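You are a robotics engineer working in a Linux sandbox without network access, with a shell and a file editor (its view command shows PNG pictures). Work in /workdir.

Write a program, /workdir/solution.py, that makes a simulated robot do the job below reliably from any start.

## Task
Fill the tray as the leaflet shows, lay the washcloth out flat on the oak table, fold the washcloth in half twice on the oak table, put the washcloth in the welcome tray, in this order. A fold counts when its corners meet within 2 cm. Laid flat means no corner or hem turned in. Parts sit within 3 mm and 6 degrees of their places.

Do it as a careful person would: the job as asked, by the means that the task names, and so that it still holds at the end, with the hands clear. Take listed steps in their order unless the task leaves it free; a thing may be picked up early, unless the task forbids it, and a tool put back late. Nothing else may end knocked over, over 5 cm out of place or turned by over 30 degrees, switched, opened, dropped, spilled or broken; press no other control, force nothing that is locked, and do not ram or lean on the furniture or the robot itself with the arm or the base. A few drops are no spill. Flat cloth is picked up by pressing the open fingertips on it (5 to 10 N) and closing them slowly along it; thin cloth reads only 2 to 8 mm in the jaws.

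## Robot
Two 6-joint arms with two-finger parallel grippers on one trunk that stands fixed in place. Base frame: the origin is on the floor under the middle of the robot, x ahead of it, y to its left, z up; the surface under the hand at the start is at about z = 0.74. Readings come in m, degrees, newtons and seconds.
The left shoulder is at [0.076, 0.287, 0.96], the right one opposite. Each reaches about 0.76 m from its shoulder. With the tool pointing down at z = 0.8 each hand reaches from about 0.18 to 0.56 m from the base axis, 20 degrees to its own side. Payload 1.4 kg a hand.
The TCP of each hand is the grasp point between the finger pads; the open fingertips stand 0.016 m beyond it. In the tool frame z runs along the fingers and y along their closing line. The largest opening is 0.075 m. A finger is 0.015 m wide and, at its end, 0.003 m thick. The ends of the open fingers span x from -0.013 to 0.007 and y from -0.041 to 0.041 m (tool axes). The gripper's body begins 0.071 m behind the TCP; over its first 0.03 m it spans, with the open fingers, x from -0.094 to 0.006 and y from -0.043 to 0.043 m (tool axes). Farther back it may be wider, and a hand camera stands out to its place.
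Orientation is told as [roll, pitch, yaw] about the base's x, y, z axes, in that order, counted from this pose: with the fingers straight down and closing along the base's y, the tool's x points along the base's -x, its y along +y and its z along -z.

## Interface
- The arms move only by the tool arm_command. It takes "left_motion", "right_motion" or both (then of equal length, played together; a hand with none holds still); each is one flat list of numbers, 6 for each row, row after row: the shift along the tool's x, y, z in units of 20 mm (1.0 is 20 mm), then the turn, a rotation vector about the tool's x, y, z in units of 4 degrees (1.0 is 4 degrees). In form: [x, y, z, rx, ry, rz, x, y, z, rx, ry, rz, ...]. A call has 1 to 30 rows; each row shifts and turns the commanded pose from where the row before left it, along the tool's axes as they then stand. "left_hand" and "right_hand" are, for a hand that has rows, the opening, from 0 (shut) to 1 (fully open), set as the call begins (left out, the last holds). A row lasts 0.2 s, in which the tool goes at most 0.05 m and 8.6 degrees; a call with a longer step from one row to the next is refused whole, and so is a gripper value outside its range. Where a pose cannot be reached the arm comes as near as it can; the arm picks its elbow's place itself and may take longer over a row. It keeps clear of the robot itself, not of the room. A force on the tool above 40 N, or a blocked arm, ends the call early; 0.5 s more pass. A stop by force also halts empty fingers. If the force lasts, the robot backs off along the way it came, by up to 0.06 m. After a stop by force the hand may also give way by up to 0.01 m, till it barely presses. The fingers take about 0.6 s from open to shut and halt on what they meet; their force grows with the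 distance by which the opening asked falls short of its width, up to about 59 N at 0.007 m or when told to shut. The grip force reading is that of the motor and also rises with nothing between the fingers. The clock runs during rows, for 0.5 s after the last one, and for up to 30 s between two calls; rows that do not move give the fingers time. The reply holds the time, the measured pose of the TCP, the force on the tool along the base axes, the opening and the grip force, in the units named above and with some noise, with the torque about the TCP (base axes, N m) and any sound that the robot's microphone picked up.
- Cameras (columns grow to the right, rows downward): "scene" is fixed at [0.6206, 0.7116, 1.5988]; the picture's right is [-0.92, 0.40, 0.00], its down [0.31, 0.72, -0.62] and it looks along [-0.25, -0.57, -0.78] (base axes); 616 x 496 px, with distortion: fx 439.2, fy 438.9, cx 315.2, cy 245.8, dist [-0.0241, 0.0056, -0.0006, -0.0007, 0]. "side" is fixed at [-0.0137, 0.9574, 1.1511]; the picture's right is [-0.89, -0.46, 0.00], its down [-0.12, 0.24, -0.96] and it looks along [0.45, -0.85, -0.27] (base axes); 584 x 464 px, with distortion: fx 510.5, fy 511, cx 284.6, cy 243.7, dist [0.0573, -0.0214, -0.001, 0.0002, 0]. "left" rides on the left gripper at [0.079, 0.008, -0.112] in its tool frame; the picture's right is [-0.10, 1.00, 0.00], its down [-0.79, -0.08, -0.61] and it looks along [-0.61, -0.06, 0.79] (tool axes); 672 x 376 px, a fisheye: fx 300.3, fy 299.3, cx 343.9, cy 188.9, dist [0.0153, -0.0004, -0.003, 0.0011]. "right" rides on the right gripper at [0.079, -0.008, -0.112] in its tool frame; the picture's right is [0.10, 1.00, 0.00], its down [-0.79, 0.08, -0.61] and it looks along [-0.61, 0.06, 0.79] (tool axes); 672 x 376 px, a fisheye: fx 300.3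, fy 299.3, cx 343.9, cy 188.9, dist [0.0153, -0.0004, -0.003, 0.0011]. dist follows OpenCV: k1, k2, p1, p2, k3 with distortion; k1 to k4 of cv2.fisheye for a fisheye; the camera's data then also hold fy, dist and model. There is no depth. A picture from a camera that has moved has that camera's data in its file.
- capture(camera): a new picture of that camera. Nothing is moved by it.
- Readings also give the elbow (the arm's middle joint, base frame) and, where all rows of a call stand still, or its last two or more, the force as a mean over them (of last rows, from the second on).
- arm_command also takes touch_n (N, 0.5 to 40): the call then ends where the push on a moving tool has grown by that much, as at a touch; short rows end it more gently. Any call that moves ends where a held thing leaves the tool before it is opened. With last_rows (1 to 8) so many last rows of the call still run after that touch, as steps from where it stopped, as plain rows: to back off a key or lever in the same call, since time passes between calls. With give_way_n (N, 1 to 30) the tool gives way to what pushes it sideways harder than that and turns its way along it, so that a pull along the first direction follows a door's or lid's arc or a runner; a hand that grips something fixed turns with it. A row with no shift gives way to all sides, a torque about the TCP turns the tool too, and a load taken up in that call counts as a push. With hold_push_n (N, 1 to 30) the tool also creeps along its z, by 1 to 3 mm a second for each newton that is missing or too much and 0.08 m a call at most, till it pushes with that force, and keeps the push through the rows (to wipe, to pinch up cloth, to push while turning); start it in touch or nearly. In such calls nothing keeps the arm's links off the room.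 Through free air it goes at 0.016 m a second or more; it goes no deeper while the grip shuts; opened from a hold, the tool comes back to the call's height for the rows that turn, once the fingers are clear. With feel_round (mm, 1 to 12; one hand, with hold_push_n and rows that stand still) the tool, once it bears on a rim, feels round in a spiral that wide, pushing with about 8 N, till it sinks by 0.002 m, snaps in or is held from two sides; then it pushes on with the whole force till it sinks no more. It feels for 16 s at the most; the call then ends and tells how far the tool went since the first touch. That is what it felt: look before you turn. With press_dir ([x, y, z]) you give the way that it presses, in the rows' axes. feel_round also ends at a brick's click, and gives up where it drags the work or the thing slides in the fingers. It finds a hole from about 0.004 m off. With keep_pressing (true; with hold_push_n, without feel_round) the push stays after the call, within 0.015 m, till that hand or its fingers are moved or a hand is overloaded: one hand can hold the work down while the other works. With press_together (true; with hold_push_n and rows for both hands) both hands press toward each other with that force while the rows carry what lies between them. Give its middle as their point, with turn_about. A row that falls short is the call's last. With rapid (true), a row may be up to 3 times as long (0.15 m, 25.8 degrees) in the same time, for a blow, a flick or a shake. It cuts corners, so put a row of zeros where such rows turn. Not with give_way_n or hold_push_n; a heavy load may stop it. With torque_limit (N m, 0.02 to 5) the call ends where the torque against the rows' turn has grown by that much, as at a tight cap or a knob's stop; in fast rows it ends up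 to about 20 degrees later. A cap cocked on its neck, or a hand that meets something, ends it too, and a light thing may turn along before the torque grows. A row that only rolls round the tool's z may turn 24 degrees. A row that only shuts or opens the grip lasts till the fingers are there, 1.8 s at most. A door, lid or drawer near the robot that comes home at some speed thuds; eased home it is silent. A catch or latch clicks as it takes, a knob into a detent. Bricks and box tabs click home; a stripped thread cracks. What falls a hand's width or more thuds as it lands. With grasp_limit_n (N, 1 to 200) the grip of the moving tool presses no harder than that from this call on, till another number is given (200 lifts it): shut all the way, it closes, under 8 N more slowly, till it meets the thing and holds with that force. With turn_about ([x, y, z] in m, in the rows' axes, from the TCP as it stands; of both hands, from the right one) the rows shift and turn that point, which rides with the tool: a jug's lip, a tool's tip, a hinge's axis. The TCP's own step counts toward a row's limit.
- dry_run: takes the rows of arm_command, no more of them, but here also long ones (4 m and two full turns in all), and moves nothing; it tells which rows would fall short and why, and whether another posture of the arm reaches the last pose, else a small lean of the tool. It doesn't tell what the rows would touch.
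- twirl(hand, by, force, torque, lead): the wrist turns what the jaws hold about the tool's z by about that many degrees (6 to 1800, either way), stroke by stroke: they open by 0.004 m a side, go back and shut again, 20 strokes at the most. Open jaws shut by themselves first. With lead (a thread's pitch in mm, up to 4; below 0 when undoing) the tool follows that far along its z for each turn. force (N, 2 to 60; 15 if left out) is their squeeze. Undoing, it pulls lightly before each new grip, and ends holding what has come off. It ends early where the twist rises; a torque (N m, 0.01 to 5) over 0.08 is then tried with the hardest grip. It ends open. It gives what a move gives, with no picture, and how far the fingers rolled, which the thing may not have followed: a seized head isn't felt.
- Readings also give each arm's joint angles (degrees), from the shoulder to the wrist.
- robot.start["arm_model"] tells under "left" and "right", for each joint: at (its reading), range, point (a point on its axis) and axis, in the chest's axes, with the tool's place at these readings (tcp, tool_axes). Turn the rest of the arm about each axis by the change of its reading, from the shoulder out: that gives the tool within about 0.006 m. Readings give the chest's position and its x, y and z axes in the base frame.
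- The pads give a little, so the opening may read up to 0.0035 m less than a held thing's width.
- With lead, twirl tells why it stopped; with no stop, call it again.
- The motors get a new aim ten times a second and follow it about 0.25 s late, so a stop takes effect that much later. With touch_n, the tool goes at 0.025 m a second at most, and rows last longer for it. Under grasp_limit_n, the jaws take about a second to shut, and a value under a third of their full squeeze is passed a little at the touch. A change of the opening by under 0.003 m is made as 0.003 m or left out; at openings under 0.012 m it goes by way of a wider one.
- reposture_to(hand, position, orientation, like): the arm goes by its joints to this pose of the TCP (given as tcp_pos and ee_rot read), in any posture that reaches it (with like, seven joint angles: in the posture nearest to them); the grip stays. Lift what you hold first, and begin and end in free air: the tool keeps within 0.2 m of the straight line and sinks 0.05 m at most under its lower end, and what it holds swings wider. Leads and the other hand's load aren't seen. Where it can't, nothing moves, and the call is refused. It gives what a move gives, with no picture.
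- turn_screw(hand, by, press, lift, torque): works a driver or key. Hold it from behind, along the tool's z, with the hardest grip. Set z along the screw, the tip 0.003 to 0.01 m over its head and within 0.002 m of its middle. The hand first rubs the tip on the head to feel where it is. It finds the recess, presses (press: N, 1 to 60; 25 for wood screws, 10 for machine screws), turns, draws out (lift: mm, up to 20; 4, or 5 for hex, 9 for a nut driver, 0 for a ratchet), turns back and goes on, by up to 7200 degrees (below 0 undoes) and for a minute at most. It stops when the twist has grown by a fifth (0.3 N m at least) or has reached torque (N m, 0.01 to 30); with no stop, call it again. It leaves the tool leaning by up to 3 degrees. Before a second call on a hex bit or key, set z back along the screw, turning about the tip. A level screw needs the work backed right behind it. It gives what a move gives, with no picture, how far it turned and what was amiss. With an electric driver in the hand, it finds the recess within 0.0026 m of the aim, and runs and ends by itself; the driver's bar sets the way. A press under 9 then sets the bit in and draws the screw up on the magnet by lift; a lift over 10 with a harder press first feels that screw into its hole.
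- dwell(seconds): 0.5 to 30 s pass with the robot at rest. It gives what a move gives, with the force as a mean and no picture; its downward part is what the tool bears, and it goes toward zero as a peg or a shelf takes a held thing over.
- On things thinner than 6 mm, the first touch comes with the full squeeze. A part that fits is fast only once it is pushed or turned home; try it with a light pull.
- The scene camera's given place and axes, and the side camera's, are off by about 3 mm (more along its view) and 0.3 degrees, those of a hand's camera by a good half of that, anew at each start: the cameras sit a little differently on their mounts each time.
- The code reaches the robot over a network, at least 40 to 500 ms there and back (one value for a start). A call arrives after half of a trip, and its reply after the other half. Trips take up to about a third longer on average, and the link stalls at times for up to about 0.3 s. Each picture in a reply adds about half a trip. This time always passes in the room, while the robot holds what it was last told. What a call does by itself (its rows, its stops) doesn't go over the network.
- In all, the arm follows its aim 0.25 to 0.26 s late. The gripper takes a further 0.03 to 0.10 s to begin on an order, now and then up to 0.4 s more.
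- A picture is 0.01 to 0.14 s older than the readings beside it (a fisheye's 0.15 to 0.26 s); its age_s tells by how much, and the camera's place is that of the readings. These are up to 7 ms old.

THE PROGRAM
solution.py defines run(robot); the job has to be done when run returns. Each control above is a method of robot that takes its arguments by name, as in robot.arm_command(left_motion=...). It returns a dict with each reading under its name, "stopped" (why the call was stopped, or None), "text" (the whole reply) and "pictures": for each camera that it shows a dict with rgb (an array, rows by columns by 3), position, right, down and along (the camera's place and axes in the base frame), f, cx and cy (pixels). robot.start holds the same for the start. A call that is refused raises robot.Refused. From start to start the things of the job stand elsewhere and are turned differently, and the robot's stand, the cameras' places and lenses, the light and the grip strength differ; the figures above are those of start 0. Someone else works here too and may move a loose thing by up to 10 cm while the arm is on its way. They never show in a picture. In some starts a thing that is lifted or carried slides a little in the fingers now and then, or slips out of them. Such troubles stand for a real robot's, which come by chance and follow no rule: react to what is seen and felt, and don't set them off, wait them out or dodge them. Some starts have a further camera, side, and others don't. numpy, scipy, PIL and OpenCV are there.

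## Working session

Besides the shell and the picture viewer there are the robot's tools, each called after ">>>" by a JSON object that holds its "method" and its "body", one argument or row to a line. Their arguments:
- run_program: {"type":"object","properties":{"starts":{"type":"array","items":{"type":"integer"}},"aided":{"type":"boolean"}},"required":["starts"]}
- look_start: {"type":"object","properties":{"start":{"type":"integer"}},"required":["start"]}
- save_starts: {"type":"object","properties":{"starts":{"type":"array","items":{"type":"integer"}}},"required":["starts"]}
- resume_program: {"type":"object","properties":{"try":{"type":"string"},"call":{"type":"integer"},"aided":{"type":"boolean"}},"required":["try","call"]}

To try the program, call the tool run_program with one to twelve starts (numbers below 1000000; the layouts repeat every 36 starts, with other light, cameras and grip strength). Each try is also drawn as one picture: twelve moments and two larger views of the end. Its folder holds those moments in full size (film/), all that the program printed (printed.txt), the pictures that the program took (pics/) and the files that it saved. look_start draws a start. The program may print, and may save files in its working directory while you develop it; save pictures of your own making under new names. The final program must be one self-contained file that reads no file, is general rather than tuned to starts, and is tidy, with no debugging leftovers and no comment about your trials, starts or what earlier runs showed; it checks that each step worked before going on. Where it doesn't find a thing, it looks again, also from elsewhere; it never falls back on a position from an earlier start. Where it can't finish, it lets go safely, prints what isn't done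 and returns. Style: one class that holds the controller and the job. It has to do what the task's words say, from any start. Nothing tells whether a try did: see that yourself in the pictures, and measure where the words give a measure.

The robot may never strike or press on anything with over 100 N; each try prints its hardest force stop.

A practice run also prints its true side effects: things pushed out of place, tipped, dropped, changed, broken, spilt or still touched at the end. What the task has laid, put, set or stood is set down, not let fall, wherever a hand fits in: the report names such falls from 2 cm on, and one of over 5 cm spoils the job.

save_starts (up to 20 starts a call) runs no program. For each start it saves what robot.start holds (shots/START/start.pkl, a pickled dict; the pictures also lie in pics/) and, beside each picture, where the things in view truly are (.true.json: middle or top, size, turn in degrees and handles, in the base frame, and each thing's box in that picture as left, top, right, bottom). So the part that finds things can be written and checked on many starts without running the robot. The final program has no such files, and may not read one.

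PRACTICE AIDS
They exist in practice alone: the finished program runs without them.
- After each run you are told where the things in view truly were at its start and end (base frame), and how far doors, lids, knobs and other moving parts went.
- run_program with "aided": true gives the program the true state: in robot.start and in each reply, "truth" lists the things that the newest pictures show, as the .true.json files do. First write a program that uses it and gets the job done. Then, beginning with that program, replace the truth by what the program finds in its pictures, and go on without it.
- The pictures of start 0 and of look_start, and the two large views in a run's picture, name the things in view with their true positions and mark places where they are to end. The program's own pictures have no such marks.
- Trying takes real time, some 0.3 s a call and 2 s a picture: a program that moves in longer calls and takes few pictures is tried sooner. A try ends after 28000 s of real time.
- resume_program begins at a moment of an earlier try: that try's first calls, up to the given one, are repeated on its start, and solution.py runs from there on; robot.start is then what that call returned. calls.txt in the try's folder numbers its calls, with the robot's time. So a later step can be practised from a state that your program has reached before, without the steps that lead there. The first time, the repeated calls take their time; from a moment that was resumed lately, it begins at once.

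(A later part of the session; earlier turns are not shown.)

```bash
cd /workdir/dev; cat src/d_plan.py
```

```text
    # ------------------------------------------------------------------ keeping clear

    def body(self, hand, q, width):
        """Centres and radii of balls that cover the hand and the arm at these joint readings."""
        place, axes = self.true_pose(hand, q)
        shoulder, elbow, end, wrist = self.chain(hand, q)[2]
        finger = FINGER + [0, width / 2, 0]
        local = np.concatenate([finger, finger * [1, -1, 1], BALLS[:, :3]])
        points = place[..., None, :] + local @ np.swapaxes(axes, -1, -2)
        links = np.stack([elbow + share * (end - elbow) for share in (0, 0.25, 0.5, 0.75, 1)], -2)
        return np.concatenate([points, links], -2), np.r_[np.zeros(2 * len(finger)), BALLS[:, 3], np.full(5, 0.045)]

    def ground(self, points):
        """Distance from points to the table and the tray."""
        height = points[..., 2] - TABLE
        if self.tray is None:
            return height
        local = self.tray_local(points)
        solid = np.maximum((abs(local[..., :2]) - TRAY_HALF).max(-1), height - TRAY_TOP)
        bay = np.maximum((abs(local[..., :2] - (BAY[0], 0)) - BAY[1:]).max(-1), BAY_FLOOR - height)
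        return np.minimum(height, np.maximum(solid, -bay))

    def gap(self, points, skip=()):
        """Distance from points to the things that are known to stand on the table."""
        gaps = np.ones(points.shape[:-1])
        for name, thing in self.things.items():
            for x, y, radius, top in thing["posts"] * (name not in skip):
                gaps = np.minimum(gaps, np.maximum(np.hypot(points[..., 0] - x, points[..., 1] - y) - radius, points[..., 2] - top))
        return gaps

    def trunk(self, hand, q, points, other):
        """Distance from the points of an arm's body to the robot's plate and pole and to both upper arms, the other in this posture."""
        x, y, z = np.moveaxis(points, -1, 0)
        beyond = np.stack([x, abs(y), z], -1) - PLATE
        gaps = np.minimum(size(np.clip(beyond, 0, None)) + np.minimum(beyond.max(-1), 0), np.hypot(x, y) - 0.01)
        own = self.upper_arm(hand, q, points)
        own[..., -5:] = 1
        return np.minimum(np.minimum(gaps, own), self.upper_arm(OTHER[hand], other, points) - 0.035)

    def upper_arm(self, hand, q, points):
        """Distance from points to an arm's base and upper arm."""
        shoulder, elbow = (joint[..., None, :] for joint in self.chain(hand, q)[2][:2])
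        along = np.clip(((points - shoulder) * unit(elbow - shoulder)).sum(-1, keepdims=True), 0, self.arm[hand]["upper"])
        base = self.arm[hand]["base"]
        return np.minimum(size(points - shoulder - along * unit(elbow - shoulder)) - 0.035,
                          np.maximum(size(points[..., :2] - base[:2]) - 0.06, points[..., 2] - base[2] - 0.02))

    def room(self, hand, q, width=None, skip=(), low=False):
        """Free distance round an arm at these joint readings; below zero where it touches or cannot go.

        Unless low, it has to keep above everything that may stand on the table.
        """
        points, radii = self.body(hand, q, self.width(hand) if width is None else width)
        if low:
            ground = self.ground(points)
            gaps = np.where((radii == 0) & (ground > 0), 1, ground)
        else:
            gaps = points[..., 2] - TABLE - CLUTTER
        gaps = np.minimum(gaps, self.gap(points, skip))
        gaps = np.minimum(gaps, self.backdrop + 0.25 * (points[..., 2] - TABLE) - points[..., 0])
        other = OTHER[hand]
        posture = self.rest(other) if "arm" in skip else self.joints(other)
        room = (np.minimum(gaps, self.trunk(hand, q, points, posture) - GUARD) - radii).min(-1)
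        if "arm" not in skip:
            room = np.minimum(room, self.apart((points, radii), self.body(other, posture, self.width(other))) - 0.05)
        for shunned in self.shunned[hand]:
            room = np.where(abs(q - shunned)[..., :5].max(-1) < 0.1, -1, room)
        return np.minimum(room, (self.slack(hand, q) - 1.5) / 100)

    @staticmethod
    def apart(one, other):
        """Least distance between two bodies."""
        coarse = np.r_[1, 9, 16, 24, 30, 32, 36, 38:49]
        spans = size(one[0][..., coarse, None, :] - other[0][..., None, coarse, :])
        return (spans - one[1][coarse, None] - other[1][coarse]).min((-1, -2))

    def route(self, hand, goal, step=0.04, below=0.0, skip=()):
        """A free joint track to a posture, arching over what is in the way; None if there is none."""
        start = self.solve(hand, *self.aim[hand])
        share = np.linspace(0, 1, 41)[:, None]
        arch = np.sin(np.pi * share) ** 0.7
        for rise, fold, swing in itertools.product((0, 0.12, 0.25, 0.4, 0.6), (0, -0.3, 0.3), (0, -0.4)):
            track = start + share * (goal - start) + arch * [swing, -rise, fold, 0, 0, 0]
            room = self.room(hand, track, skip=skip)
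            place, axes = self.true_pose(hand, track)
            if below:
                room = np.minimum(room, place[:, 2] - below - TABLE - CLUTTER + 0.01)
            if room[-1] > -0.005 and room.min() >= min(0.02, room[0] - 0.002, room[-1] - 0.002):
                rows = np.r_[0, np.cumsum(self.strides(place, axes, step, min(7.5, 250 * step)) + 1e-6)]
                return self.resample(np.linspace(0, rows[-1], int(rows[-1]) + 2)[1:], rows, track)
        return None

    def travel(self, hand, goal, grip=None, **options):
        """Take an arm to a posture through free air; the other one makes way unless it is at work."""
        track = self.route(hand, goal, **options)
        if track is None and OTHER[hand] not in self.busy:
            self.park(OTHER[hand])
            track = self.route(hand, goal, **options)
        if track is None:
            raise RuntimeError(f"no free way for the {hand} arm")
        if self.play({hand: track}, None if grip is None else {hand: grip}):
            raise RuntimeError(f"the {hand} arm was stopped on its way")

    def rest(self, hand):
        """The posture in which an arm is out of the way."""
        side = self.arm[hand]["side"]
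        return self.solve(hand, np.array([0.25, -0.5 * side, 1.02]), facing(-45 * side, -10))

    def park(self, hand):
        if not np.allclose(self.joints(hand), self.rest(hand), atol=0.1):
            track = self.route(hand, self.rest(hand))
            if track is None or self.play({hand: track}):
                raise RuntimeError(f"the {hand} arm cannot get out of the way")

    # ------------------------------------------------------------------ choosing where to look from

    def vantage(self, hand, points, distance, slant, unlike, differ, count=2500):
        """A posture whose camera shows the points from about this far and this many degrees off the vertical.

        unlike holds earlier views to differ from, by a chord of directions. Returns its cost, the posture and the share of the points shown.
        """
        points = np.asarray(points, float).reshape(-1, 3)
        middle, dice = points.mean(0), self.dice
        offset, facing_axes = self.mount[hand]
        lens = dict(self.robot.start["pictures"][hand], place=np.zeros(3), axes=np.eye(3))
        free = cv2.erode(np.pad(self.free_pixels(hand, JAW).astype(np.uint8), 1), np.ones((25, 25), np.uint8))[1:-1, 1:-1]
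        pixels = dice.permutation(np.argwhere(free[::4, ::4]))[:count, ::-1] * 4.0
        out = heading(middle - self.arm[hand]["base"])
        tilt = facing(out, dice.uniform(-60, 25, count), dice.uniform(-35, 35, count))
        axes = tilt @ turn(dice.uniform(-2, 2, count)[:, None] * UP)
        sight = ((axes @ facing_axes) @ self.rays(lens, pixels)[..., None])[..., 0]
        far = dice.uniform(0.85, 1.5, count)
        q = self.joints_for(hand, middle - sight * (distance * far)[:, None] - axes @ offset, axes)
        cost = abs(np.degrees(np.arccos(-sight[:, 2])) - slant) / 40 + abs(np.log(far)) * 1.5
        cost += abs(q - self.joints(hand)).max(1) * 0.1
        for view in unlike:
            cost += np.clip(1 - size(sight - unit(middle - view["place"])) / differ, 0, 1) * differ / 0.6
            if view["camera"] == hand:
                cost += 0.5 * np.clip(1 - abs(q[:, 5] - view["q"][5]), 0, 1)
        usable = self.slack(hand, q) > 4
        if not usable.any():
            return np.inf, None, 0.0
        q, cost = q[usable], cost[usable]
        place, axes = self.camera_pose(hand, *self.true_pose(hand, q))
        shown = self.sample(free, self.project(dict(lens, place=place[:, None], axes=axes), points)).mean(1)
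        cost += 4 * (1 - shown)
        order = np.argsort(cost)[:300]
        line = middle + unit(place[order] - middle)[:, None] * np.arange(0.04, 0.2, 0.015)[:, None]
        blocked = self.gap(line)
        if OTHER[hand] in self.busy:
            balls, radii = self.body(OTHER[hand], self.joints(OTHER[hand]), self.width(OTHER[hand]))
            blocked = np.minimum(blocked, (size(line[..., None, :] - balls) - radii).min(-1))
        cost[order] += 1.5 * ramp(blocked.min(1), 0.015, 0)
        order = order[self.room(hand, q[order], JAW, skip=["arm"] * (OTHER[hand] not in self.busy)) > 0.02]
        order = order[np.argsort(cost[order])]
        return (cost[order[0]], q[order[0]], shown[order[0]]) if len(order) else (np.inf, None, 0.0)

    def observe(self, hands, points, distance, slant=0.0, unlike=(), differ=0.6):
        """Take the better placed of these hands to where its camera shows the points, and look; None if neither can."""
        for _ in range(3):
            options = {hand: self.vantage(hand, points, distance, slant, unlike, differ) for hand in hands if hand not in self.busy}
            hand = min(options, key=lambda hand: options[hand][0] + 0.2 * (hand != self.last_moved))
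            _, q, shown = options[hand]
            if shown < 0.3:
                break
            try:
                if OTHER[hand] not in self.busy:
                    self.park(OTHER[hand])
                self.travel(hand, q, JAW)
                return self.look(hand)
            except RuntimeError:
                self.shunned[hand].append(q)
        return None

    @staticmethod
    def patch(middle, half, z=TABLE):
        """Points that span a level square or rectangle."""
        return spot(middle, z) + np.array(list(itertools.product((-1, 0, 1), (-1, 0, 1), [0]))) * spot(np.ones(2) * half, 0)

    def find_tray(self):
        """Rough pose of the tray, from the first pictures or else from a look round."""
        views = [self.view_of(name, picture) for name, picture in self.robot.start["pictures"].items() if name != "side"]
        views.sort(key=lambda view: view["camera"] != "scene")
        for view in views:
            self.tray = self.spot_tray(view)
            if self.tray is not None:
                return
        for hand, y in (("right", -0.25), ("left", 0.1), ("right", -0.45)):
            view = self.observe([hand], self.patch((0.45, y), 0.2), 0.45, 15)
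            self.tray = view and self.spot_tray(view)
            if self.tray is not None:
                return
        raise RuntimeError("the tray is not to be seen")

    def get_bearings(self):
        """Look at the tray from many postures of each arm, to learn where it is and how the arms err."""
        self.find_tray()
        self.backdrop = self.tray[0] + 0.34
        views = []
        for hand in ("right", "left"):
            fitted = []
            for attempt in range(12):
                outline = self.tray_points([[x, y, TRAY_TOP] for x in (-0.14, 0, 0.14) for y in (-0.1, 0, 0.1)])
                view = self.observe([hand], outline, (0.3, 0.22)[attempt % 2], (20, 35, 10)[attempt % 3], fitted)
                if view is None:
                    continue
                if not self.sightings:
                    rough = self.spot_tray(view)
                    self.tray = self.tray if rough is None else rough
                if self.learn_from(view, 3 if fitted else 7) is not None:
                    self.calibrate()
                    fitted.append(view)
                if len(fitted) == 6:
                    break
            else:
                raise RuntimeError(f"the {hand} camera cannot make out the tray")
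            views += fitted
        return [self.view_of(view["camera"], view) for view in views]
```

```bash
cd /workdir/dev; cat src/f_find.py
```

```text
    # ------------------------------------------------------------------ finding the parts

    def likeness(self, view, name):
        """Per pixel, from 0 to 1: how much it has the colour of a thing."""
        if view.get("sought") != name:
            red, blue, bright = np.moveaxis(self.tints(view), -1, 0)
            off_wood = red + blue
            if name == "yellow flask":
                like = ramp(-off_wood, 0.12, 0.3) * ramp(red, 0.05, 0.15)
            elif name == "pink flask":
                like = ramp(off_wood, 0.18, 0.38) * ramp(red - blue, 0, 0.15) * ramp(blue, -0.25, -0.1)
            elif name == "blue flask":
                like = ramp(blue - red, 0.25, 0.45) * ramp(off_wood, 0.35, 0.25) * ramp(bright, -0.1, -0.4)
            elif name == "soap":
                like = ramp(-off_wood, 0.07, 0.18) * ramp(red, 0.08, 0)
            elif name == "flower":
                like = ramp(-off_wood, 0.15, 0.35) * ramp(red, -0.05, -0.2)
            elif name == "cloth":
                like = ramp(off_wood, 0.3, 0.5) * ramp(blue - red, 0.05, 0.2) * ramp(blue, 0.25, 0.4)
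            elif name == "vase":
                around = cv2.morphologyEx(bright, cv2.MORPH_CLOSE, np.ones((91, 91), np.uint8))
                like = ramp(around - bright, 0.35, 0.7) * ramp(red, 0.25, 0.15) * ramp(abs(off_wood), 0.3, 0.2) * ramp(blue - red, 0.55, 0.4)
            else:
                like = ramp(abs(off_wood), 0.25, 0.15) * ramp(abs(red), 0.3, 0.2)
            view.update(sought=name, likeness=np.float32(like))
        return view["likeness"]

    def pinholes(self, view):
        """Per pixel, from 0 to 1: how much it is a small dark hole in a lighter face."""
        bright = np.ascontiguousarray(self.tints(view)[..., 2])
        lines = [np.ones((1, 15)), np.ones((15, 1)), np.eye(11), np.eye(11)[::-1]]
        around = np.min([cv2.morphologyEx(bright, cv2.MORPH_CLOSE, np.uint8(line)) for line in lines], 0)
        return cv2.dilate(np.float32(ramp(around - bright, 0.15, 0.6)), np.ones((5, 5), np.uint8))

    def mark(self, view, name, place, axes, reach):
        """A part's mark: its point, the shift in pixels at which a picture shows it, and how it stands out (-inf if out of sight)."""
        height, radius, tint = PARTS[name]["mark"]
        point = place + height * axes[:, 2]
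        sight = unit(view["place"] - point)
        if sight @ axes[:, 2] < 0.15 or not self.in_sight(view, point[None])[0]:
            return point, np.zeros(2), -np.inf
        circle = radius * toward(np.arange(12) * 30.0)[:, :2] @ np.linalg.svd([sight if name == "flower" else axes[:, 2]])[2][1:]
        marks = np.linspace(-reach, reach, 2 * int(min(2 * reach, 16)) + 1)
        shifts = np.stack(np.meshgrid(marks, marks), -1).reshape(-1, 1, 2)
        image = np.ascontiguousarray(self.tints(view)[..., tint])
        inner, outer = (self.sample(image, self.project(view, point + ring) + shifts)
                        for ring in (np.concatenate([0.2 * circle[::3], 0.6 * circle]), 1.5 * circle))
        depth = np.partition(outer, 2, axis=1)[:, 2] - inner.mean(1)
        weight = np.clip(depth - 0.6 * depth.max(), 1e-9, None) * (size(shifts[:, 0] - shifts[depth.argmax()]) < 5)
        return point, weight @ shifts[:, 0] / weight.sum(), depth.max()

    def outline(self, view, name, place, axes):
        """Where a part's tinted surface ends in a picture: points, outward normals and lengths; and its facets."""
        part = PARTS[name]
        points = place + part["mesh"] @ axes.T
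        pixels = self.project(view, points)
        after, beside = np.roll(points, -1, 1), np.roll(pixels, -1, 1)
        one, two = beside[1:] - pixels[:-1], pixels[1:] - beside[:-1]
        area = (one[..., 1] * two[..., 0] - one[..., 0] * two[..., 1]) / 2
        shown = np.int8((area > 0) & part["tinted"][:, None])
        rings, sides = np.diff(np.pad(shown, ((1, 1), (0, 0))), axis=0), np.roll(shown, 1, 1) - shown
        middles = np.concatenate([((points + after) / 2)[rings != 0], ((points[:-1] + points[1:]) / 2)[sides != 0]])
        along = np.concatenate([((beside - pixels) * rings[..., None])[rings != 0],
                                ((pixels[1:] - pixels[:-1]) * sides[..., None])[sides != 0]])
        facets = ((points[:-1] + after[1:]) / 2)[shown > 0]
        lengths, areas = size(along), area[shown > 0]
        if part["crown"] is not None and (view["place"] - place) @ axes[:, 2] > part["crown"][0, 2]:
            cover = np.zeros(view["free"].shape, np.float32)
            cv2.fillConvexPoly(cover, cv2.convexHull(np.int32(self.project(view, place + part["crown"] @ axes.T))), 1)
            lengths = lengths * (1 - self.sample(cover, self.project(view, middles)))
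            areas = areas * (1 - self.sample(cover, self.project(view, facets)))
        return middles, unit(along[:, ::-1] * [-1, 1]), lengths * self.in_sight(view, middles), facets, areas * self.in_sight(view, facets)

    def in_sight(self, view, points):
        """Which points are in a picture's free pixels and neither behind the tray nor inside the seated vase."""
        rays = view["place"] - points
        rise = (TABLE + TRAY_TOP - points[:, 2:]) / np.maximum(rays[:, 2:], 1e-3)
        local = self.tray_local(points + rise * rays)
        over_tray = (abs(local[:, :2]) < TRAY_HALF).all(1) & ~(abs(local[:, :2] - (BAY[0], 0)) < BAY[1:]).all(1)
        hidden = over_tray & (rise[:, 0] > 0)
        if "vase" in self.seated:
            within = points - self.seat("vase")[0]
            hidden |= (size(within[:, :2]) < 0.012) & (within[:, 2] < VASE_HEIGHT - 0.0005)
        return self.clear(view, self.project(view, points)) & ~hidden

    def steps(self, view, name, pixels, normals, reach):
        """How far along the normals a part's edge lies from these pixels, and how clear it is."""
        if "smooth" not in view:
            view["smooth"] = cv2.GaussianBlur(view["rgb"].astype(np.float32), (0, 0), 0.7)
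        offsets = np.linspace(-reach, reach, 25)
        half = max(0.75, reach / 6)
        inner, outer = (pixels + (offsets + shift)[:, None, None] * normals for shift in (-half, half))
        colours = [self.sample(view["smooth"], side) for side in (inner, outer)]
        response = size(colours[0] - colours[1]) / (size(colours[0] + colours[1]).mean(0) / 2 + 20)
        mix = PARTS[name]["mix"]
        if mix is not None:
            fall = (self.sample(self.tints(view), inner) - self.sample(self.tints(view), outer)) @ np.float32(mix)
            response = np.sqrt(response * np.clip(fall, 0, None))
            if reach > 3:
                response *= 0.2 + 0.8 * self.sample(self.likeness(view, name), inner - 1.5 * normals)
        return self.peaks(response, offsets)

    def evidence(self, view, name, place, axes, reach):
        """Points of a part's outline and mark, directions in the picture, how far off they show, their sizes and clearness."""
        points, normals, lengths = self.outline(view, name, place, axes)[:3]
        miss = strength = np.zeros(len(points))
        if lengths.sum() > 10:
            miss, strength = self.steps(view, name, self.project(view, points), normals, reach)
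        rows = [(points, normals, miss, np.minimum(lengths, 8), ramp(strength, 0.02, 0.08))]
        if PARTS[name]["mark"]:
            point, shift, depth = self.mark(view, name, place, axes, reach)
            if np.isfinite(depth):
                rows.append(([point] * 2, np.eye(2), shift, np.full(2, 6 / size(point - view["place"])), np.full(2, ramp(depth, 0.2, MARKED))))
        return [np.concatenate(column) for column in zip(*rows)]

    def fit_part(self, views, name, place, axes, leeway, reaches=(10, 6, 4, 2.5, 2)):
        """The pose near a guess at which a part's outline matches the pictures, and how well it does (0 to 1).

        leeway holds, as columns, the shifts and turns by which the guess may be off.
        """
        pivot = PARTS[name]["balls"][:, :3].mean(0)
        middle, first, moved = place + axes @ pivot, axes, np.zeros(leeway.shape[1])
        if not views:
            return place, axes, 0.0
        for reach in reaches:
            rows = []
            for view in views:
                points, normals, miss, lengths, clear = self.evidence(view, name, place, axes, reach)
                shifts = leeway[:3].T[:, None] + np.cross(leeway[3:].T[:, None], points - place - axes @ pivot)
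                effect = ((self.project(view, points + 0.01 * shifts) - self.project(view, points)) * normals).sum(-1).T / 0.01
                rows.append((effect, miss, lengths, lengths * clear))
            effect, miss, lengths, weight = (np.concatenate(column) for column in zip(*rows))
            trust = weight
            for _ in range(4):
                change = np.linalg.solve(effect.T @ (effect * trust[:, None] / 8) + np.eye(len(moved)), effect.T @ (trust * miss / 8) - moved)
                rest = miss - effect @ change
                trust = weight / (1 + (3 * rest / reach) ** 2)
            moved += change
            axes = turn(leeway[3:] @ moved) @ first
            place = middle + leeway[:3] @ moved - axes @ pivot
        filled = np.array([18.0, 30.0])
        for view in views:
            facets, areas = self.outline(view, name, place, axes)[3:]
            if len(facets):
                filled += areas @ self.sample(self.likeness(view, name), self.project(view, facets)), areas.sum()
        return place, axes, float(weight @ ramp(abs(rest), 1.6, 0.8) / max(lengths.sum(), 40) * ramp(filled[0] / filled[1], 0.1, 0.6))

    @staticmethod
    def resting(name, axes, shift=0.01, settle=0.0):
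        """The leeway of a part that rests on a level face; settle lets it sink, rise and lean."""
        spins = PARTS[name]["square"] or abs(axes[2, 2]) < 0.9
        return np.diag([shift, shift, 0.0007 + settle, 0.005 + 15 * settle, 0.005 + 15 * settle, 0.3 * spins + 1e-6])

    def floor(self, xy):
        """Height of the table, the tray's top or the bay's floor at a spot."""
        local = self.tray_local(spot(xy, TABLE))
        if (abs(local[:2] - (BAY[0], 0)) < BAY[1:]).all():
            return TABLE + BAY_FLOOR
        return TABLE + TRAY_TOP * (abs(local[:2]) < TRAY_HALF).all()

    @staticmethod
    def attitudes(name, fallen):
        """The axes with which a part may rest."""
        upright = [turn(np.radians(yaw) * UP) for yaw in (range(0, 90 if name == "block" else 180, 22) if PARTS[name]["square"] else [0])]
        if name == "soap":
            return upright + [axes @ turn([np.pi / 2, 0, 0]) for axes in upright * fallen]
        lean = turn([0, np.radians(75 if name == "flower" else 90), 0])
        lies = name == "flower" or fallen and name != "block"
        upright += [turn([np.pi, 0, 0])] * (fallen and name == "flower")
        return upright + [turn(np.radians(yaw) * UP) @ lean for yaw in range(0, 360 * lies, 15 if name == "flower" else 30)]

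    def candidates(self, views, name, count=3):
        """Spots on the table at which the pictures agree in showing the colour of a part."""
        cell = 0.005
        heights = {"vase": (0.022, 0.036), "flower": (0.012,), "soap": (0.016,), "block": (0.028,)}.get(name, (0.012, 0.053))
        grid = self.level_grid((0.15, -0.6), (0.82, 0.42), TABLE, cell)
        votes, seen = np.zeros((2, len(heights)) + grid.shape[:2])
        for view, (k, height) in itertools.product(views, enumerate(heights)):
            pixels = self.project(view, grid + height * UP)
            like = self.pinholes(view) if name == "block" else self.likeness(view, name)
            weight = self.clear(view, pixels) * np.minimum(1, 0.35 / size(grid - view["place"])) ** 2
            found = self.sample(cv2.GaussianBlur(like, (0, 0), 1.5), pixels)
            if name != "block":
                found = ndimage.gaussian_filter(found, 0.8) - ndimage.uniform_filter(found, 17)
            votes[k] += weight * found
            seen[k] += weight
        score = (votes / (seen + 0.15)).mean(0)
        if name == "block":
            score *= (abs(self.tray_local(grid)[..., :2]) > TRAY_HALF).any(-1)
        spots = []
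        for _ in range(count):
            best = grid.reshape(-1, 3)[score.argmax()]
            if score.max() > 0.04:
                spots.append(best)
            score[size(grid - best) < 0.04] = 0
        return spots

    def open_end(self, views, place, axes):
        """The vase's pose, turned over if the pictures show its bore at the other end, and whether they show the bore."""
        poses = [(place, axes), (place + VASE_HEIGHT * axes[:, 2], axes * [1, -1, -1])]
        depths = [max(self.mark(view, "vase", *pose, 6)[2] for view in views) for pose in poses]
        if max(depths) > MARKED:
            return *poses[np.argmax(depths)], True
        return *poses[int(np.isfinite(depths[0]))], False

    def find(self, views, name, fallen=False):
        """The best pose of a part in these pictures with its match; None if nothing is like it."""
        part, found = PARTS[name], []
        pivot = part["balls"][:, :3].mean(0)
        for guess in self.candidates(views, name, 6 if name in ("vase", "block") else 3):
            showing = [view for view in views if self.in_sight(view, guess + np.array([[0, 0, 0.03]]))[0]]
            showing = sorted(showing, key=lambda view: size(view["place"] - guess))[:4]
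            trials = []
            for axes in self.attitudes(name, fallen) * bool(showing):
                mesh = part["mesh"] @ axes.T
                tinted = mesh[:-1][part["tinted"]].mean((0, 1))
                place = spot(guess - tinted, self.floor(guess) - mesh[..., 2].min())
                trials.append(self.fit_part(showing[:2], name, place, axes, self.resting(name, axes), (14, 8, 4)))
            for place, axes, _ in sorted(trials, key=lambda trial: -trial[2])[:3] * 4:
                spin = turn(self.dice.normal(0, 0.25) * UP)
                place, axes = place + axes @ pivot - spin @ axes @ pivot + spot(self.dice.normal(0, 0.008, 2), 0), spin @ axes
                trials.append(self.fit_part(showing[:2], name, place, axes, self.resting(name, axes), (14, 8, 4)))
            for place, axes, _ in sorted(trials, key=lambda trial: -trial[2])[:3]:
                place, axes, _ = self.fit_part(showing, name, place, axes, self.resting(name, axes), (6, 4, 2.5, 2))
                matches = [self.fit_part([view], name, place, axes, self.resting(name, axes) / 5, (4, 2.5, 2))[2] for view in showing]
                match = np.mean(sorted(matches)[-3:])
                if name == "block":
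                    match *= 0.3 + 0.7 * ramp(max(self.mark(view, name, place, axes, 4)[2] for view in showing), 0.2, MARKED)
                if name == "vase":
                    place, axes, sure = self.open_end(showing, place, axes)
                    match *= 1 if sure else 0.6 if fallen else 0.3
                found.append((place, axes, match * (0.85 if name == "soap" and abs(axes[2, 2]) < 0.9 else 1)))
        return max(found, key=lambda trial: trial[2], default=None)
```

```bash
cd /workdir/dev; sed -n 1,290p src/g_parts.py
```

```text
    # ------------------------------------------------------------------ keeping track of the parts

    def note(self, name, place, axes):
        """Remember where a part rests."""
        balls = PARTS[name]["balls"]
        posts = [(x, y, r, z + r) for (x, y, z), r in zip(place + balls[:, :3] @ axes.T, balls[:, 3])]
        self.things[name] = dict(place=place, axes=axes, posts=posts)

    def middle(self, name):
        thing = self.things[name]
        return thing["place"] + thing["axes"] @ PARTS[name]["balls"][:, :3].mean(0)

    def surroundings(self):
        """Patches of the table round the tray."""
        return [self.patch(self.tray_points([x, y, 0]), half, TABLE + 0.02) for x, y, half in (
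            (0.02, 0.27, (0.13, 0.15)), (0.2, 0.27, (0.11, 0.15)), (0.22, 0.05, (0.09, 0.15)),
            (0.17, -0.13, (0.14, 0.09)), (-0.06, -0.16, (0.14, 0.06)))]

    def survey(self, views):
        """Look round the tray and note all parts that can be made out."""
        views = views + [self.observe(HANDS, patch, 0.3, 15) for patch in self.surroundings()]
        views = [view for view in views if view is not None]
        for name in PARTS:
            found = self.find(views, name)
            if found and found[2] > SURE:
                self.note(name, *found[:2])

    def search(self, name):
        """Find a part anew, standing or fallen: first about where it was, then all round the tray."""
        clues = [self.things.pop(name)["place"]] if name in self.things else self.clues
        self.clues, views = [], []
        if "seat" in PARTS[name] and any(size((clue - self.seat(name)[0])[:2]) < 0.1 for clue in clues) and self.inspect_seat(name):
            return
        patches = [self.patch(clue, 0.11, TABLE + 0.02) for clue in clues * 2]
        for patch in patches + 2 * (self.surroundings() + [self.patch(self.tray, 0.14), self.patch((0.22, self.tray[1]), (0.06, 0.2))]):
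            views.append(self.observe(HANDS, patch, 0.28, 15, views))
            views = [view for view in views if view is not None]
            found = self.find(views, name, fallen=True)
            if found and found[2] > SURE / 2:
                for _ in range(1 + (name == "vase")):
                    closer = self.observe(HANDS, self.patch(found[0], 0.06, found[0][2] + 0.02), 0.22, 45, views[-1:], 1.0)
                    views += [closer] * (closer is not None)
                found = self.find(views, name, fallen=True)
                if found and found[2] > SURE:
                    return self.note(name, *found[:2])
        if "seat" not in PARTS[name] or not self.inspect_seat(name):
            raise RuntimeError(f"the {name} is not to be seen")

    def track(self, view, name, reach=12):
        """Correct a part's pose from a new picture; False if it is not about where it was."""
        thing = self.things[name]
        place, axes, match = self.fit_part([view], name, thing["place"], thing["axes"], self.resting(name, thing["axes"]),
                                           (reach, reach / 2, 4, 2.5, 2))
        if match > FAIR:
            self.note(name, spot(place, thing["place"][2]), turn(twist(axes @ thing["axes"].T) * UP) @ thing["axes"])
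        return match > FAIR

    def track_tray(self, view, pivot, search=0.0):
        """Correct the tray's pose from a hand's picture, most exactly about a point of it; False if it does not match."""
        fit = self.fit_to_tray(view, search)
        if fit is None:
            return False
        change = view["axes"] @ fit["axes"].T
        found = view["place"] + change @ (self.tray_points(pivot) - fit["place"])
        yaw = self.tray[2] + twist(change)[2]
        self.tray = np.r_[(found - turn([0, 0, yaw]) @ pivot)[:2], yaw]
        for name in self.seated:
            self.note(name, *self.seat(name))
        return True

    def refind_tray(self):
        """Look at the whole tray, which may have been moved."""
        views = []
        for _ in range(4):
            view = self.observe(HANDS, self.patch(self.tray, 0.17), 0.36, 15, views)
            if view is not None:
                views.append(view)
                if self.track_tray(view, np.zeros(3), 2):
                    return
                known, rough = self.tray, self.spot_tray(view)
                self.tray = known if rough is None else rough
                if self.track_tray(view, np.zeros(3), 4):
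                    return
                self.tray = known
        raise RuntimeError("the tray cannot be made out")

    def seat(self, name):
        """The pose that a part is to have in the tray."""
        return self.tray_points(PARTS[name]["seat"]), turn([0, 0, self.tray[2] + np.pi / 2])

    # ------------------------------------------------------------------ planning grasps

    def grasps(self, name, final):
        """Tool places and axes with which a part can be taken as it rests, its widths, the openings, and costs.

        A flower is held by its head for the vase and by its stem to be laid elsewhere. Skewed jaws turn a part as they shut.
        """
        part, place, axes = PARTS[name], self.things[name]["place"], self.things[name]["axes"]
        along, pitches = axes[:, 2], np.arange(-55, 46, 5)
        point, clear, options = place + (part["grip"] if along[2] > -0.9 else 0.011) * along, 0.003, []
        if part["square"]:
            points = place + part["mesh"].reshape(-1, 3) @ axes.T
            point, clear = spot(points.mean(0), points[:, 2].max() - 0.007), 0.012
            skews = [0] if final or name == "block" else (-22, -11, 0, 11, 22)
            for across, flip, skew in itertools.product(axes.T[abs(axes[2]) < 0.5], (90, -90), skews):
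                opening = min(JAW, round(np.ptp(points @ toward(heading(across) + skew)) + 0.02, 3))
                options += [(point, facing(heading(across) + flip + skew, pitch), round(np.ptp(points @ across), 3), opening,
                             abs(skew) / 15) for pitch in pitches]
        else:
            width = 0.041 if name == "flower" else 0.03
            yaws = range(0, 360, 10) if abs(along[2]) > 0.9 else heading(along) + np.array([0] if final else [0, 180])
            cost = name == "flower" and not final
            options = [(point, facing(yaw, pitch), width, width + 0.02, cost) for yaw in yaws for pitch in pitches]
            if abs(along[2]) < 0.9 and name != "flower" and not final:
                options += [(place + at * along, facing(yaw + skew, pitch), width, 0.05 + abs(skew) / 2000, 0.5 + abs(skew) / 10)
                            for at in (0.011, 0.024, 0.037) for yaw in yaws for skew in range(-30, 31, 15) for pitch in pitches]
        if name == "flower" and along[2] < 0.9 and not final:
            clear = 0.001
            for at, flip, pitch, roll in itertools.product((0.014, 0.024, 0.045), range(0, 360, 180 if along[2] > -0.9 else 90),
                                                           pitches[:-5], range(-45, 46, 15)):
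                tool = turn(np.radians(roll) * along) @ facing(heading(along) + flip, pitch)
                rim = 0.022 * unit(along * (tool[:, 2] @ along) - tool[:, 2])
                x, _, z = (((0.063 - at) * along + np.array([0 * rim, rim])) @ tool).T
                if (x > 0.012).all() or (x < 0.8 * z - 0.02).all() or (z > 0.022).all():
                    options += [(place + at * along, turn(np.radians(skew) * UP) @ tool, 0.005, 0.024 - abs(roll) / 15000,
                                 abs(roll) / 35 + abs(skew) / 30) for skew in range(-30, 31, 15)]
            for skew, pitch, roll in itertools.product(range(-30, 31, 15) if along[2] > -0.9 else [], range(-65, -34, 5), (-30, -15, 0, 15, 30)):
                tool = turn(np.radians(skew) * UP) @ turn(np.radians(roll) * along) @ facing(heading(along), pitch)
                back = turn(np.radians(skew) * UP) @ turn(np.radians(roll) * along) @ facing(heading(along) + 180, pitch)
                options += [(point + 0.004 * UP, axes, 0.041, 0.068, 3 + abs(skew) / 15 + abs(roll) / 30) for axes in (tool, back)]
                for side in (-1, 1):
                    tool = turn(np.radians(skew) * UP) @ facing(heading(along) + 90 * side, 0, -15 * side) @ turn([0, np.radians(pitch), 0])
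                    options += [(point - 0.022 * tool[:, 2] + 0.002 * UP, tool, 0.005, 0.04, 3 + abs(skew) / 15)] * (roll == 0)
        points, tools, widths, openings, costs = (np.array(column) for column in zip(*options))
        tips = (tools[:, 2, :1] * FINGER[:4, 0] + tools[:, 2, 2:] * FINGER[:4, 2]).min(1) - abs(tools[:, 2, 1]) * (openings / 2 + 0.003)
        back = np.clip((self.floor(self.middle(name)) + clear - points[:, 2] - tips) / -tools[:, 2, 2], 0, None)
        costs = costs + np.where(back < 0.012 + 0.003 * part["square"], 60 * back, np.inf)
        costs += abs(np.degrees(np.arcsin(tools[:, 2, 0])) + 25) / 60 * (abs(along[2]) > 0.9 or not final)
        return points - back[:, None] * tools[..., 2], tools, widths, openings, costs

    @staticmethod
    def retreat(tools):
        """The direction in which a tool comes to a grasp and leaves it."""
        return unit(0.35 * UP - tools[..., 2])

    def strain(self, hand, places, tools, opening, skip):
        """Cost of tool poses at the table, with the way there and up; infinite where they cannot be had."""
        shifts = np.stack([0 * places, 0.025 * self.retreat(tools), 0.05 * self.retreat(tools), 0 * places + 0.04 * UP])
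        q = self.joints_for(hand, places + shifts, np.broadcast_to(tools, (4,) + tools.shape))
        slack = self.slack(hand, q).min(0)
        cost = np.where(slack > 2.5, 1.5 * ramp(slack, 14, 2) ** 2 + (q[0, :, 4] - np.pi / 2) ** 2 + 0.1 * abs(q[0, :, 5]), np.inf)
        for width in np.unique(opening[np.isfinite(cost)]):
            some = np.isfinite(cost) & (opening == width)
            room = self.room(hand, q[:3, some], width, [*skip, "arm"], low=True).min(0)
            cost[some] += np.where(room > 0.001, 2 * ramp(room, 0.015, 0) ** 2, np.inf)
        return cost + 2 * ramp(tools[:, 2, 0], -0.7, -0.92)

    def plan(self, name, targets, hands=HANDS, final=False):
        """The easiest grasp that takes a part to one of these (place, axes, cost); None if none does."""
        place, axes = self.things[name]["place"], self.things[name]["axes"]
        places, tools, widths, openings, costs = self.grasps(name, final)
        ends, turns, extras = (np.array(column) for column in zip(*targets))
        changes, best, planting = turns @ axes.T, dict(cost=np.inf), name == "flower" and final
        for hand in hands:
            taking = costs + self.strain(hand, places, tools, openings, [name])
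            good = np.argsort(taking)[:min(250, np.isfinite(taking).sum())]
            if len(good):
                g, t = (index.ravel() for index in np.meshgrid(good, np.arange(len(targets))))
                there = ends[t] + (changes[t] @ (places[g] - place)[..., None])[..., 0]
                then = changes[t] @ tools[g]
                total = taking[g] + extras[t] + self.strain(hand, there, then, widths[g] + 2 * RELEASE * (1 + planting), [name] + ["vase"] * planting)
                if final:
                    total += ramp(abs(wrap(heading(then[:, :, 1].T) - 110)), 20, 120) * 4 + 4 * ramp(then[:, 2, 0], -0.25, 0.1)
                k = total.argmin()
                if total[k] < best["cost"]:
                    best = dict(cost=total[k], final=final, name=name, hand=hand, width=widths[g[k]], opening=openings[g[k]],
                                offset=(places[g[k]] - place) @ axes, tool=axes.T @ tools[g[k]], place=ends[t[k]], axes=turns[t[k]], then=then[k])
        return best if "hand" in best else None

    @staticmethod
    def turned(name, axes):
        """All axes of a part that count as the same as these."""
        if name == "soap":
            return [axes * signs for signs in ((1, 1, 1), (-1, -1, 1), (1, -1, -1), (-1, 1, -1))]
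        return [axes @ turn(np.radians(yaw) * UP) for yaw in range(0, 360, 10)]

    def plan_to_seat(self, name):
        place, axes = self.seat(name)
        flip = 0.024 * UP
        return self.plan(name, [(place + flip * (option[2, 2] < 0), option, 0) for option in self.turned(name, axes)], final=True)

    def plan_to_bay(self, name):
        """A plan that lays a part in the tray's bay, as near as can be to the way in which it is best taken for its seat."""
        part, now = PARTS[name], self.things[name]["axes"]
        local = part["mesh"].reshape(-1, 3)
        attitudes, targets = [now] + [np.eye(3)] * int(name != "flower" and now[2, 2] < 0.9), []
        if now[2, 2] < -0.9 and not part["square"]:
            attitudes = [turn(np.radians(105 if name == "flower" else 90) * toward(way)) @ now for way in range(0, 360, 30)]
        for x, y in itertools.product((-0.09, -0.045), (-0.045, 0.045, -0.155)):
            middle = self.tray_points([x, y, BAY_FLOOR * (y > -0.1)])
            if self.gap(middle, [name]) < 0.045:
                continue
            out = heading(middle - self.arm["right"]["base"])
            for axes, yaw in itertools.product(attitudes, range(0, 360, 15)):
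                axes = turn(np.radians(yaw) * UP) @ axes
                standing = axes[2, 2] > 0.9
                lengthwise = axes[:, 0 if part["square"] else 2]
                cost = abs(wrap(heading(lengthwise) - out - 90, 180)) / 15 * (lengthwise[2] < 0.9)
                cost += 3 * (not standing and name != "flower") + 5 * size(middle[:2] - self.arm["right"]["base"][:2]) + 3 * (y < -0.1)
                points = local @ axes.T
                targets.append((middle - spot((points.max(0) + points.min(0)) / 2, points[:, 2].min()), axes, cost))
        return self.plan(name, targets) if targets else None

    # ------------------------------------------------------------------ taking and setting down

    def clear_pose(self, hand, place, axes, way=UP, below=0.0):
        """The first pose along a way from this one in which the hand and its load are above the clutter."""
        for far in np.arange(0.05, 0.3, 0.01):
            there = place + far * way
            if there[2] - max(below, 0.03) > TABLE + CLUTTER + 0.005:
                tool = self.eased(hand, there, axes, JAW)
                if self.room(hand, self.joints_for(hand, there, tool), JAW, ["arm"]) > 0.01:
                    return there, tool
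        raise RuntimeError(f"no room over the table for the {hand} hand")

    def take(self, plan):
        """Grasp and lift a part as planned; False, with the hand clear again, if it is not where it was thought to be."""
        name, hand = plan["name"], plan["hand"]

        def grasp():
            thing = self.things[name]
            return thing["place"] + thing["axes"] @ plan["offset"], thing["axes"] @ plan["tool"]

        planned, tool = grasp()
        way = self.retreat(tool)
        self.park(OTHER[hand])
        self.travel(hand, self.joints_for(hand, *self.clear_pose(hand, planned, tool, way)), plan["opening"])
        if not self.track(self.look(hand), name) or size(grasp()[0] - planned) > 0.015:
            return False
        place, tool = grasp()
        self.steer(hand, [(place + 0.045 * way, tool)], 0.02)
        if not self.track(self.look(hand), name) or size(grasp()[0] - planned) > 0.015:
            self.rise(hand)
            return False
        place, tool = grasp()
        self.steer(hand, [(place + 0.01 * way, tool), (place, tool)], 0.015)
        self.settle(hand, place, tool, 0.0015, 2)
        self.hold_still([hand], 2, 0.0, grasp_limit_n=12 if name == "flower" else 45)
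        place, tool = self.pose(hand)
        self.squeeze(name, place, tool)
        thing = self.things[name]
        leeway = self.resting(name, thing["axes"], 0.0015) * [1, 1, 3, 1, 1, 0.3]
        found, axes, match = self.fit_part([self.look(hand)], name, thing["place"], thing["axes"], leeway, (8, 6, 4, 2.5, 2))
        if match < FAIR:
            found, axes = thing["place"], thing["axes"]
        self.load = dict(name=name, hand=hand, width=self.width(hand), place=(found - place) @ tool, axes=tool.T @ axes,
                         origin=dict(name=name, hand=hand, place=spot(found, thing["place"][2]), axes=axes, then=tool))
        self.busy.add(hand)
        if not max(plan["width"] - 0.008, 0.001) < self.width(hand) < plan["width"] + 0.007:
            self.release(plan["opening"])
            return False
        place, tool = self.goal(hand)
        self.steer(hand, [(place + 0.035 * UP, tool)], 0.012)
        self.steer(hand, [self.clear_pose(hand, place, tool, below=self.hang())], 0.02)
        del self.things[name]
        return True

    def squeeze(self, name, place, tool):
        """Note a part where shut jaws leave it: square to them and midway between them."""
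        found, axes, across = self.things[name]["place"], self.things[name]["axes"], tool[:, 1]
        level = [axis for axis in (axes.T if PARTS[name]["square"] else axes.T[2:]) if abs(axis[2]) < 0.5]
        if level:
            along = min(level + [np.cross(UP, level[0])], key=lambda axis: abs(unit(axis) @ across))
            spin = turn(-np.arctan(along @ across / (np.cross(UP, along) @ across)) * UP)
            found, axes = place + spin @ (found - place), spin @ axes
        centre = found + axes[:, 2] * (PARTS[name]["grip"] if name == "flower" else PARTS[name]["balls"][:, 2].mean())
        self.note(name, found - spot(across, 0) * ((centre - place) @ across) / size(across[:2]) ** 2, axes)

    def load_pose(self, place, tool):
        """Pose of the held part for a pose of the tool."""
        return place + tool @ self.load["place"], tool @ self.load["axes"]

    def hang(self):
        """How far the held part reaches from the TCP."""
        return size(self.load["place"]) + 0.01

    def fit_load(self, views):
        """Pose of the held part in the room and its match, from its hand's picture and any others."""
        name, (place, tool) = self.load["name"], views[0]["tool"]
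```

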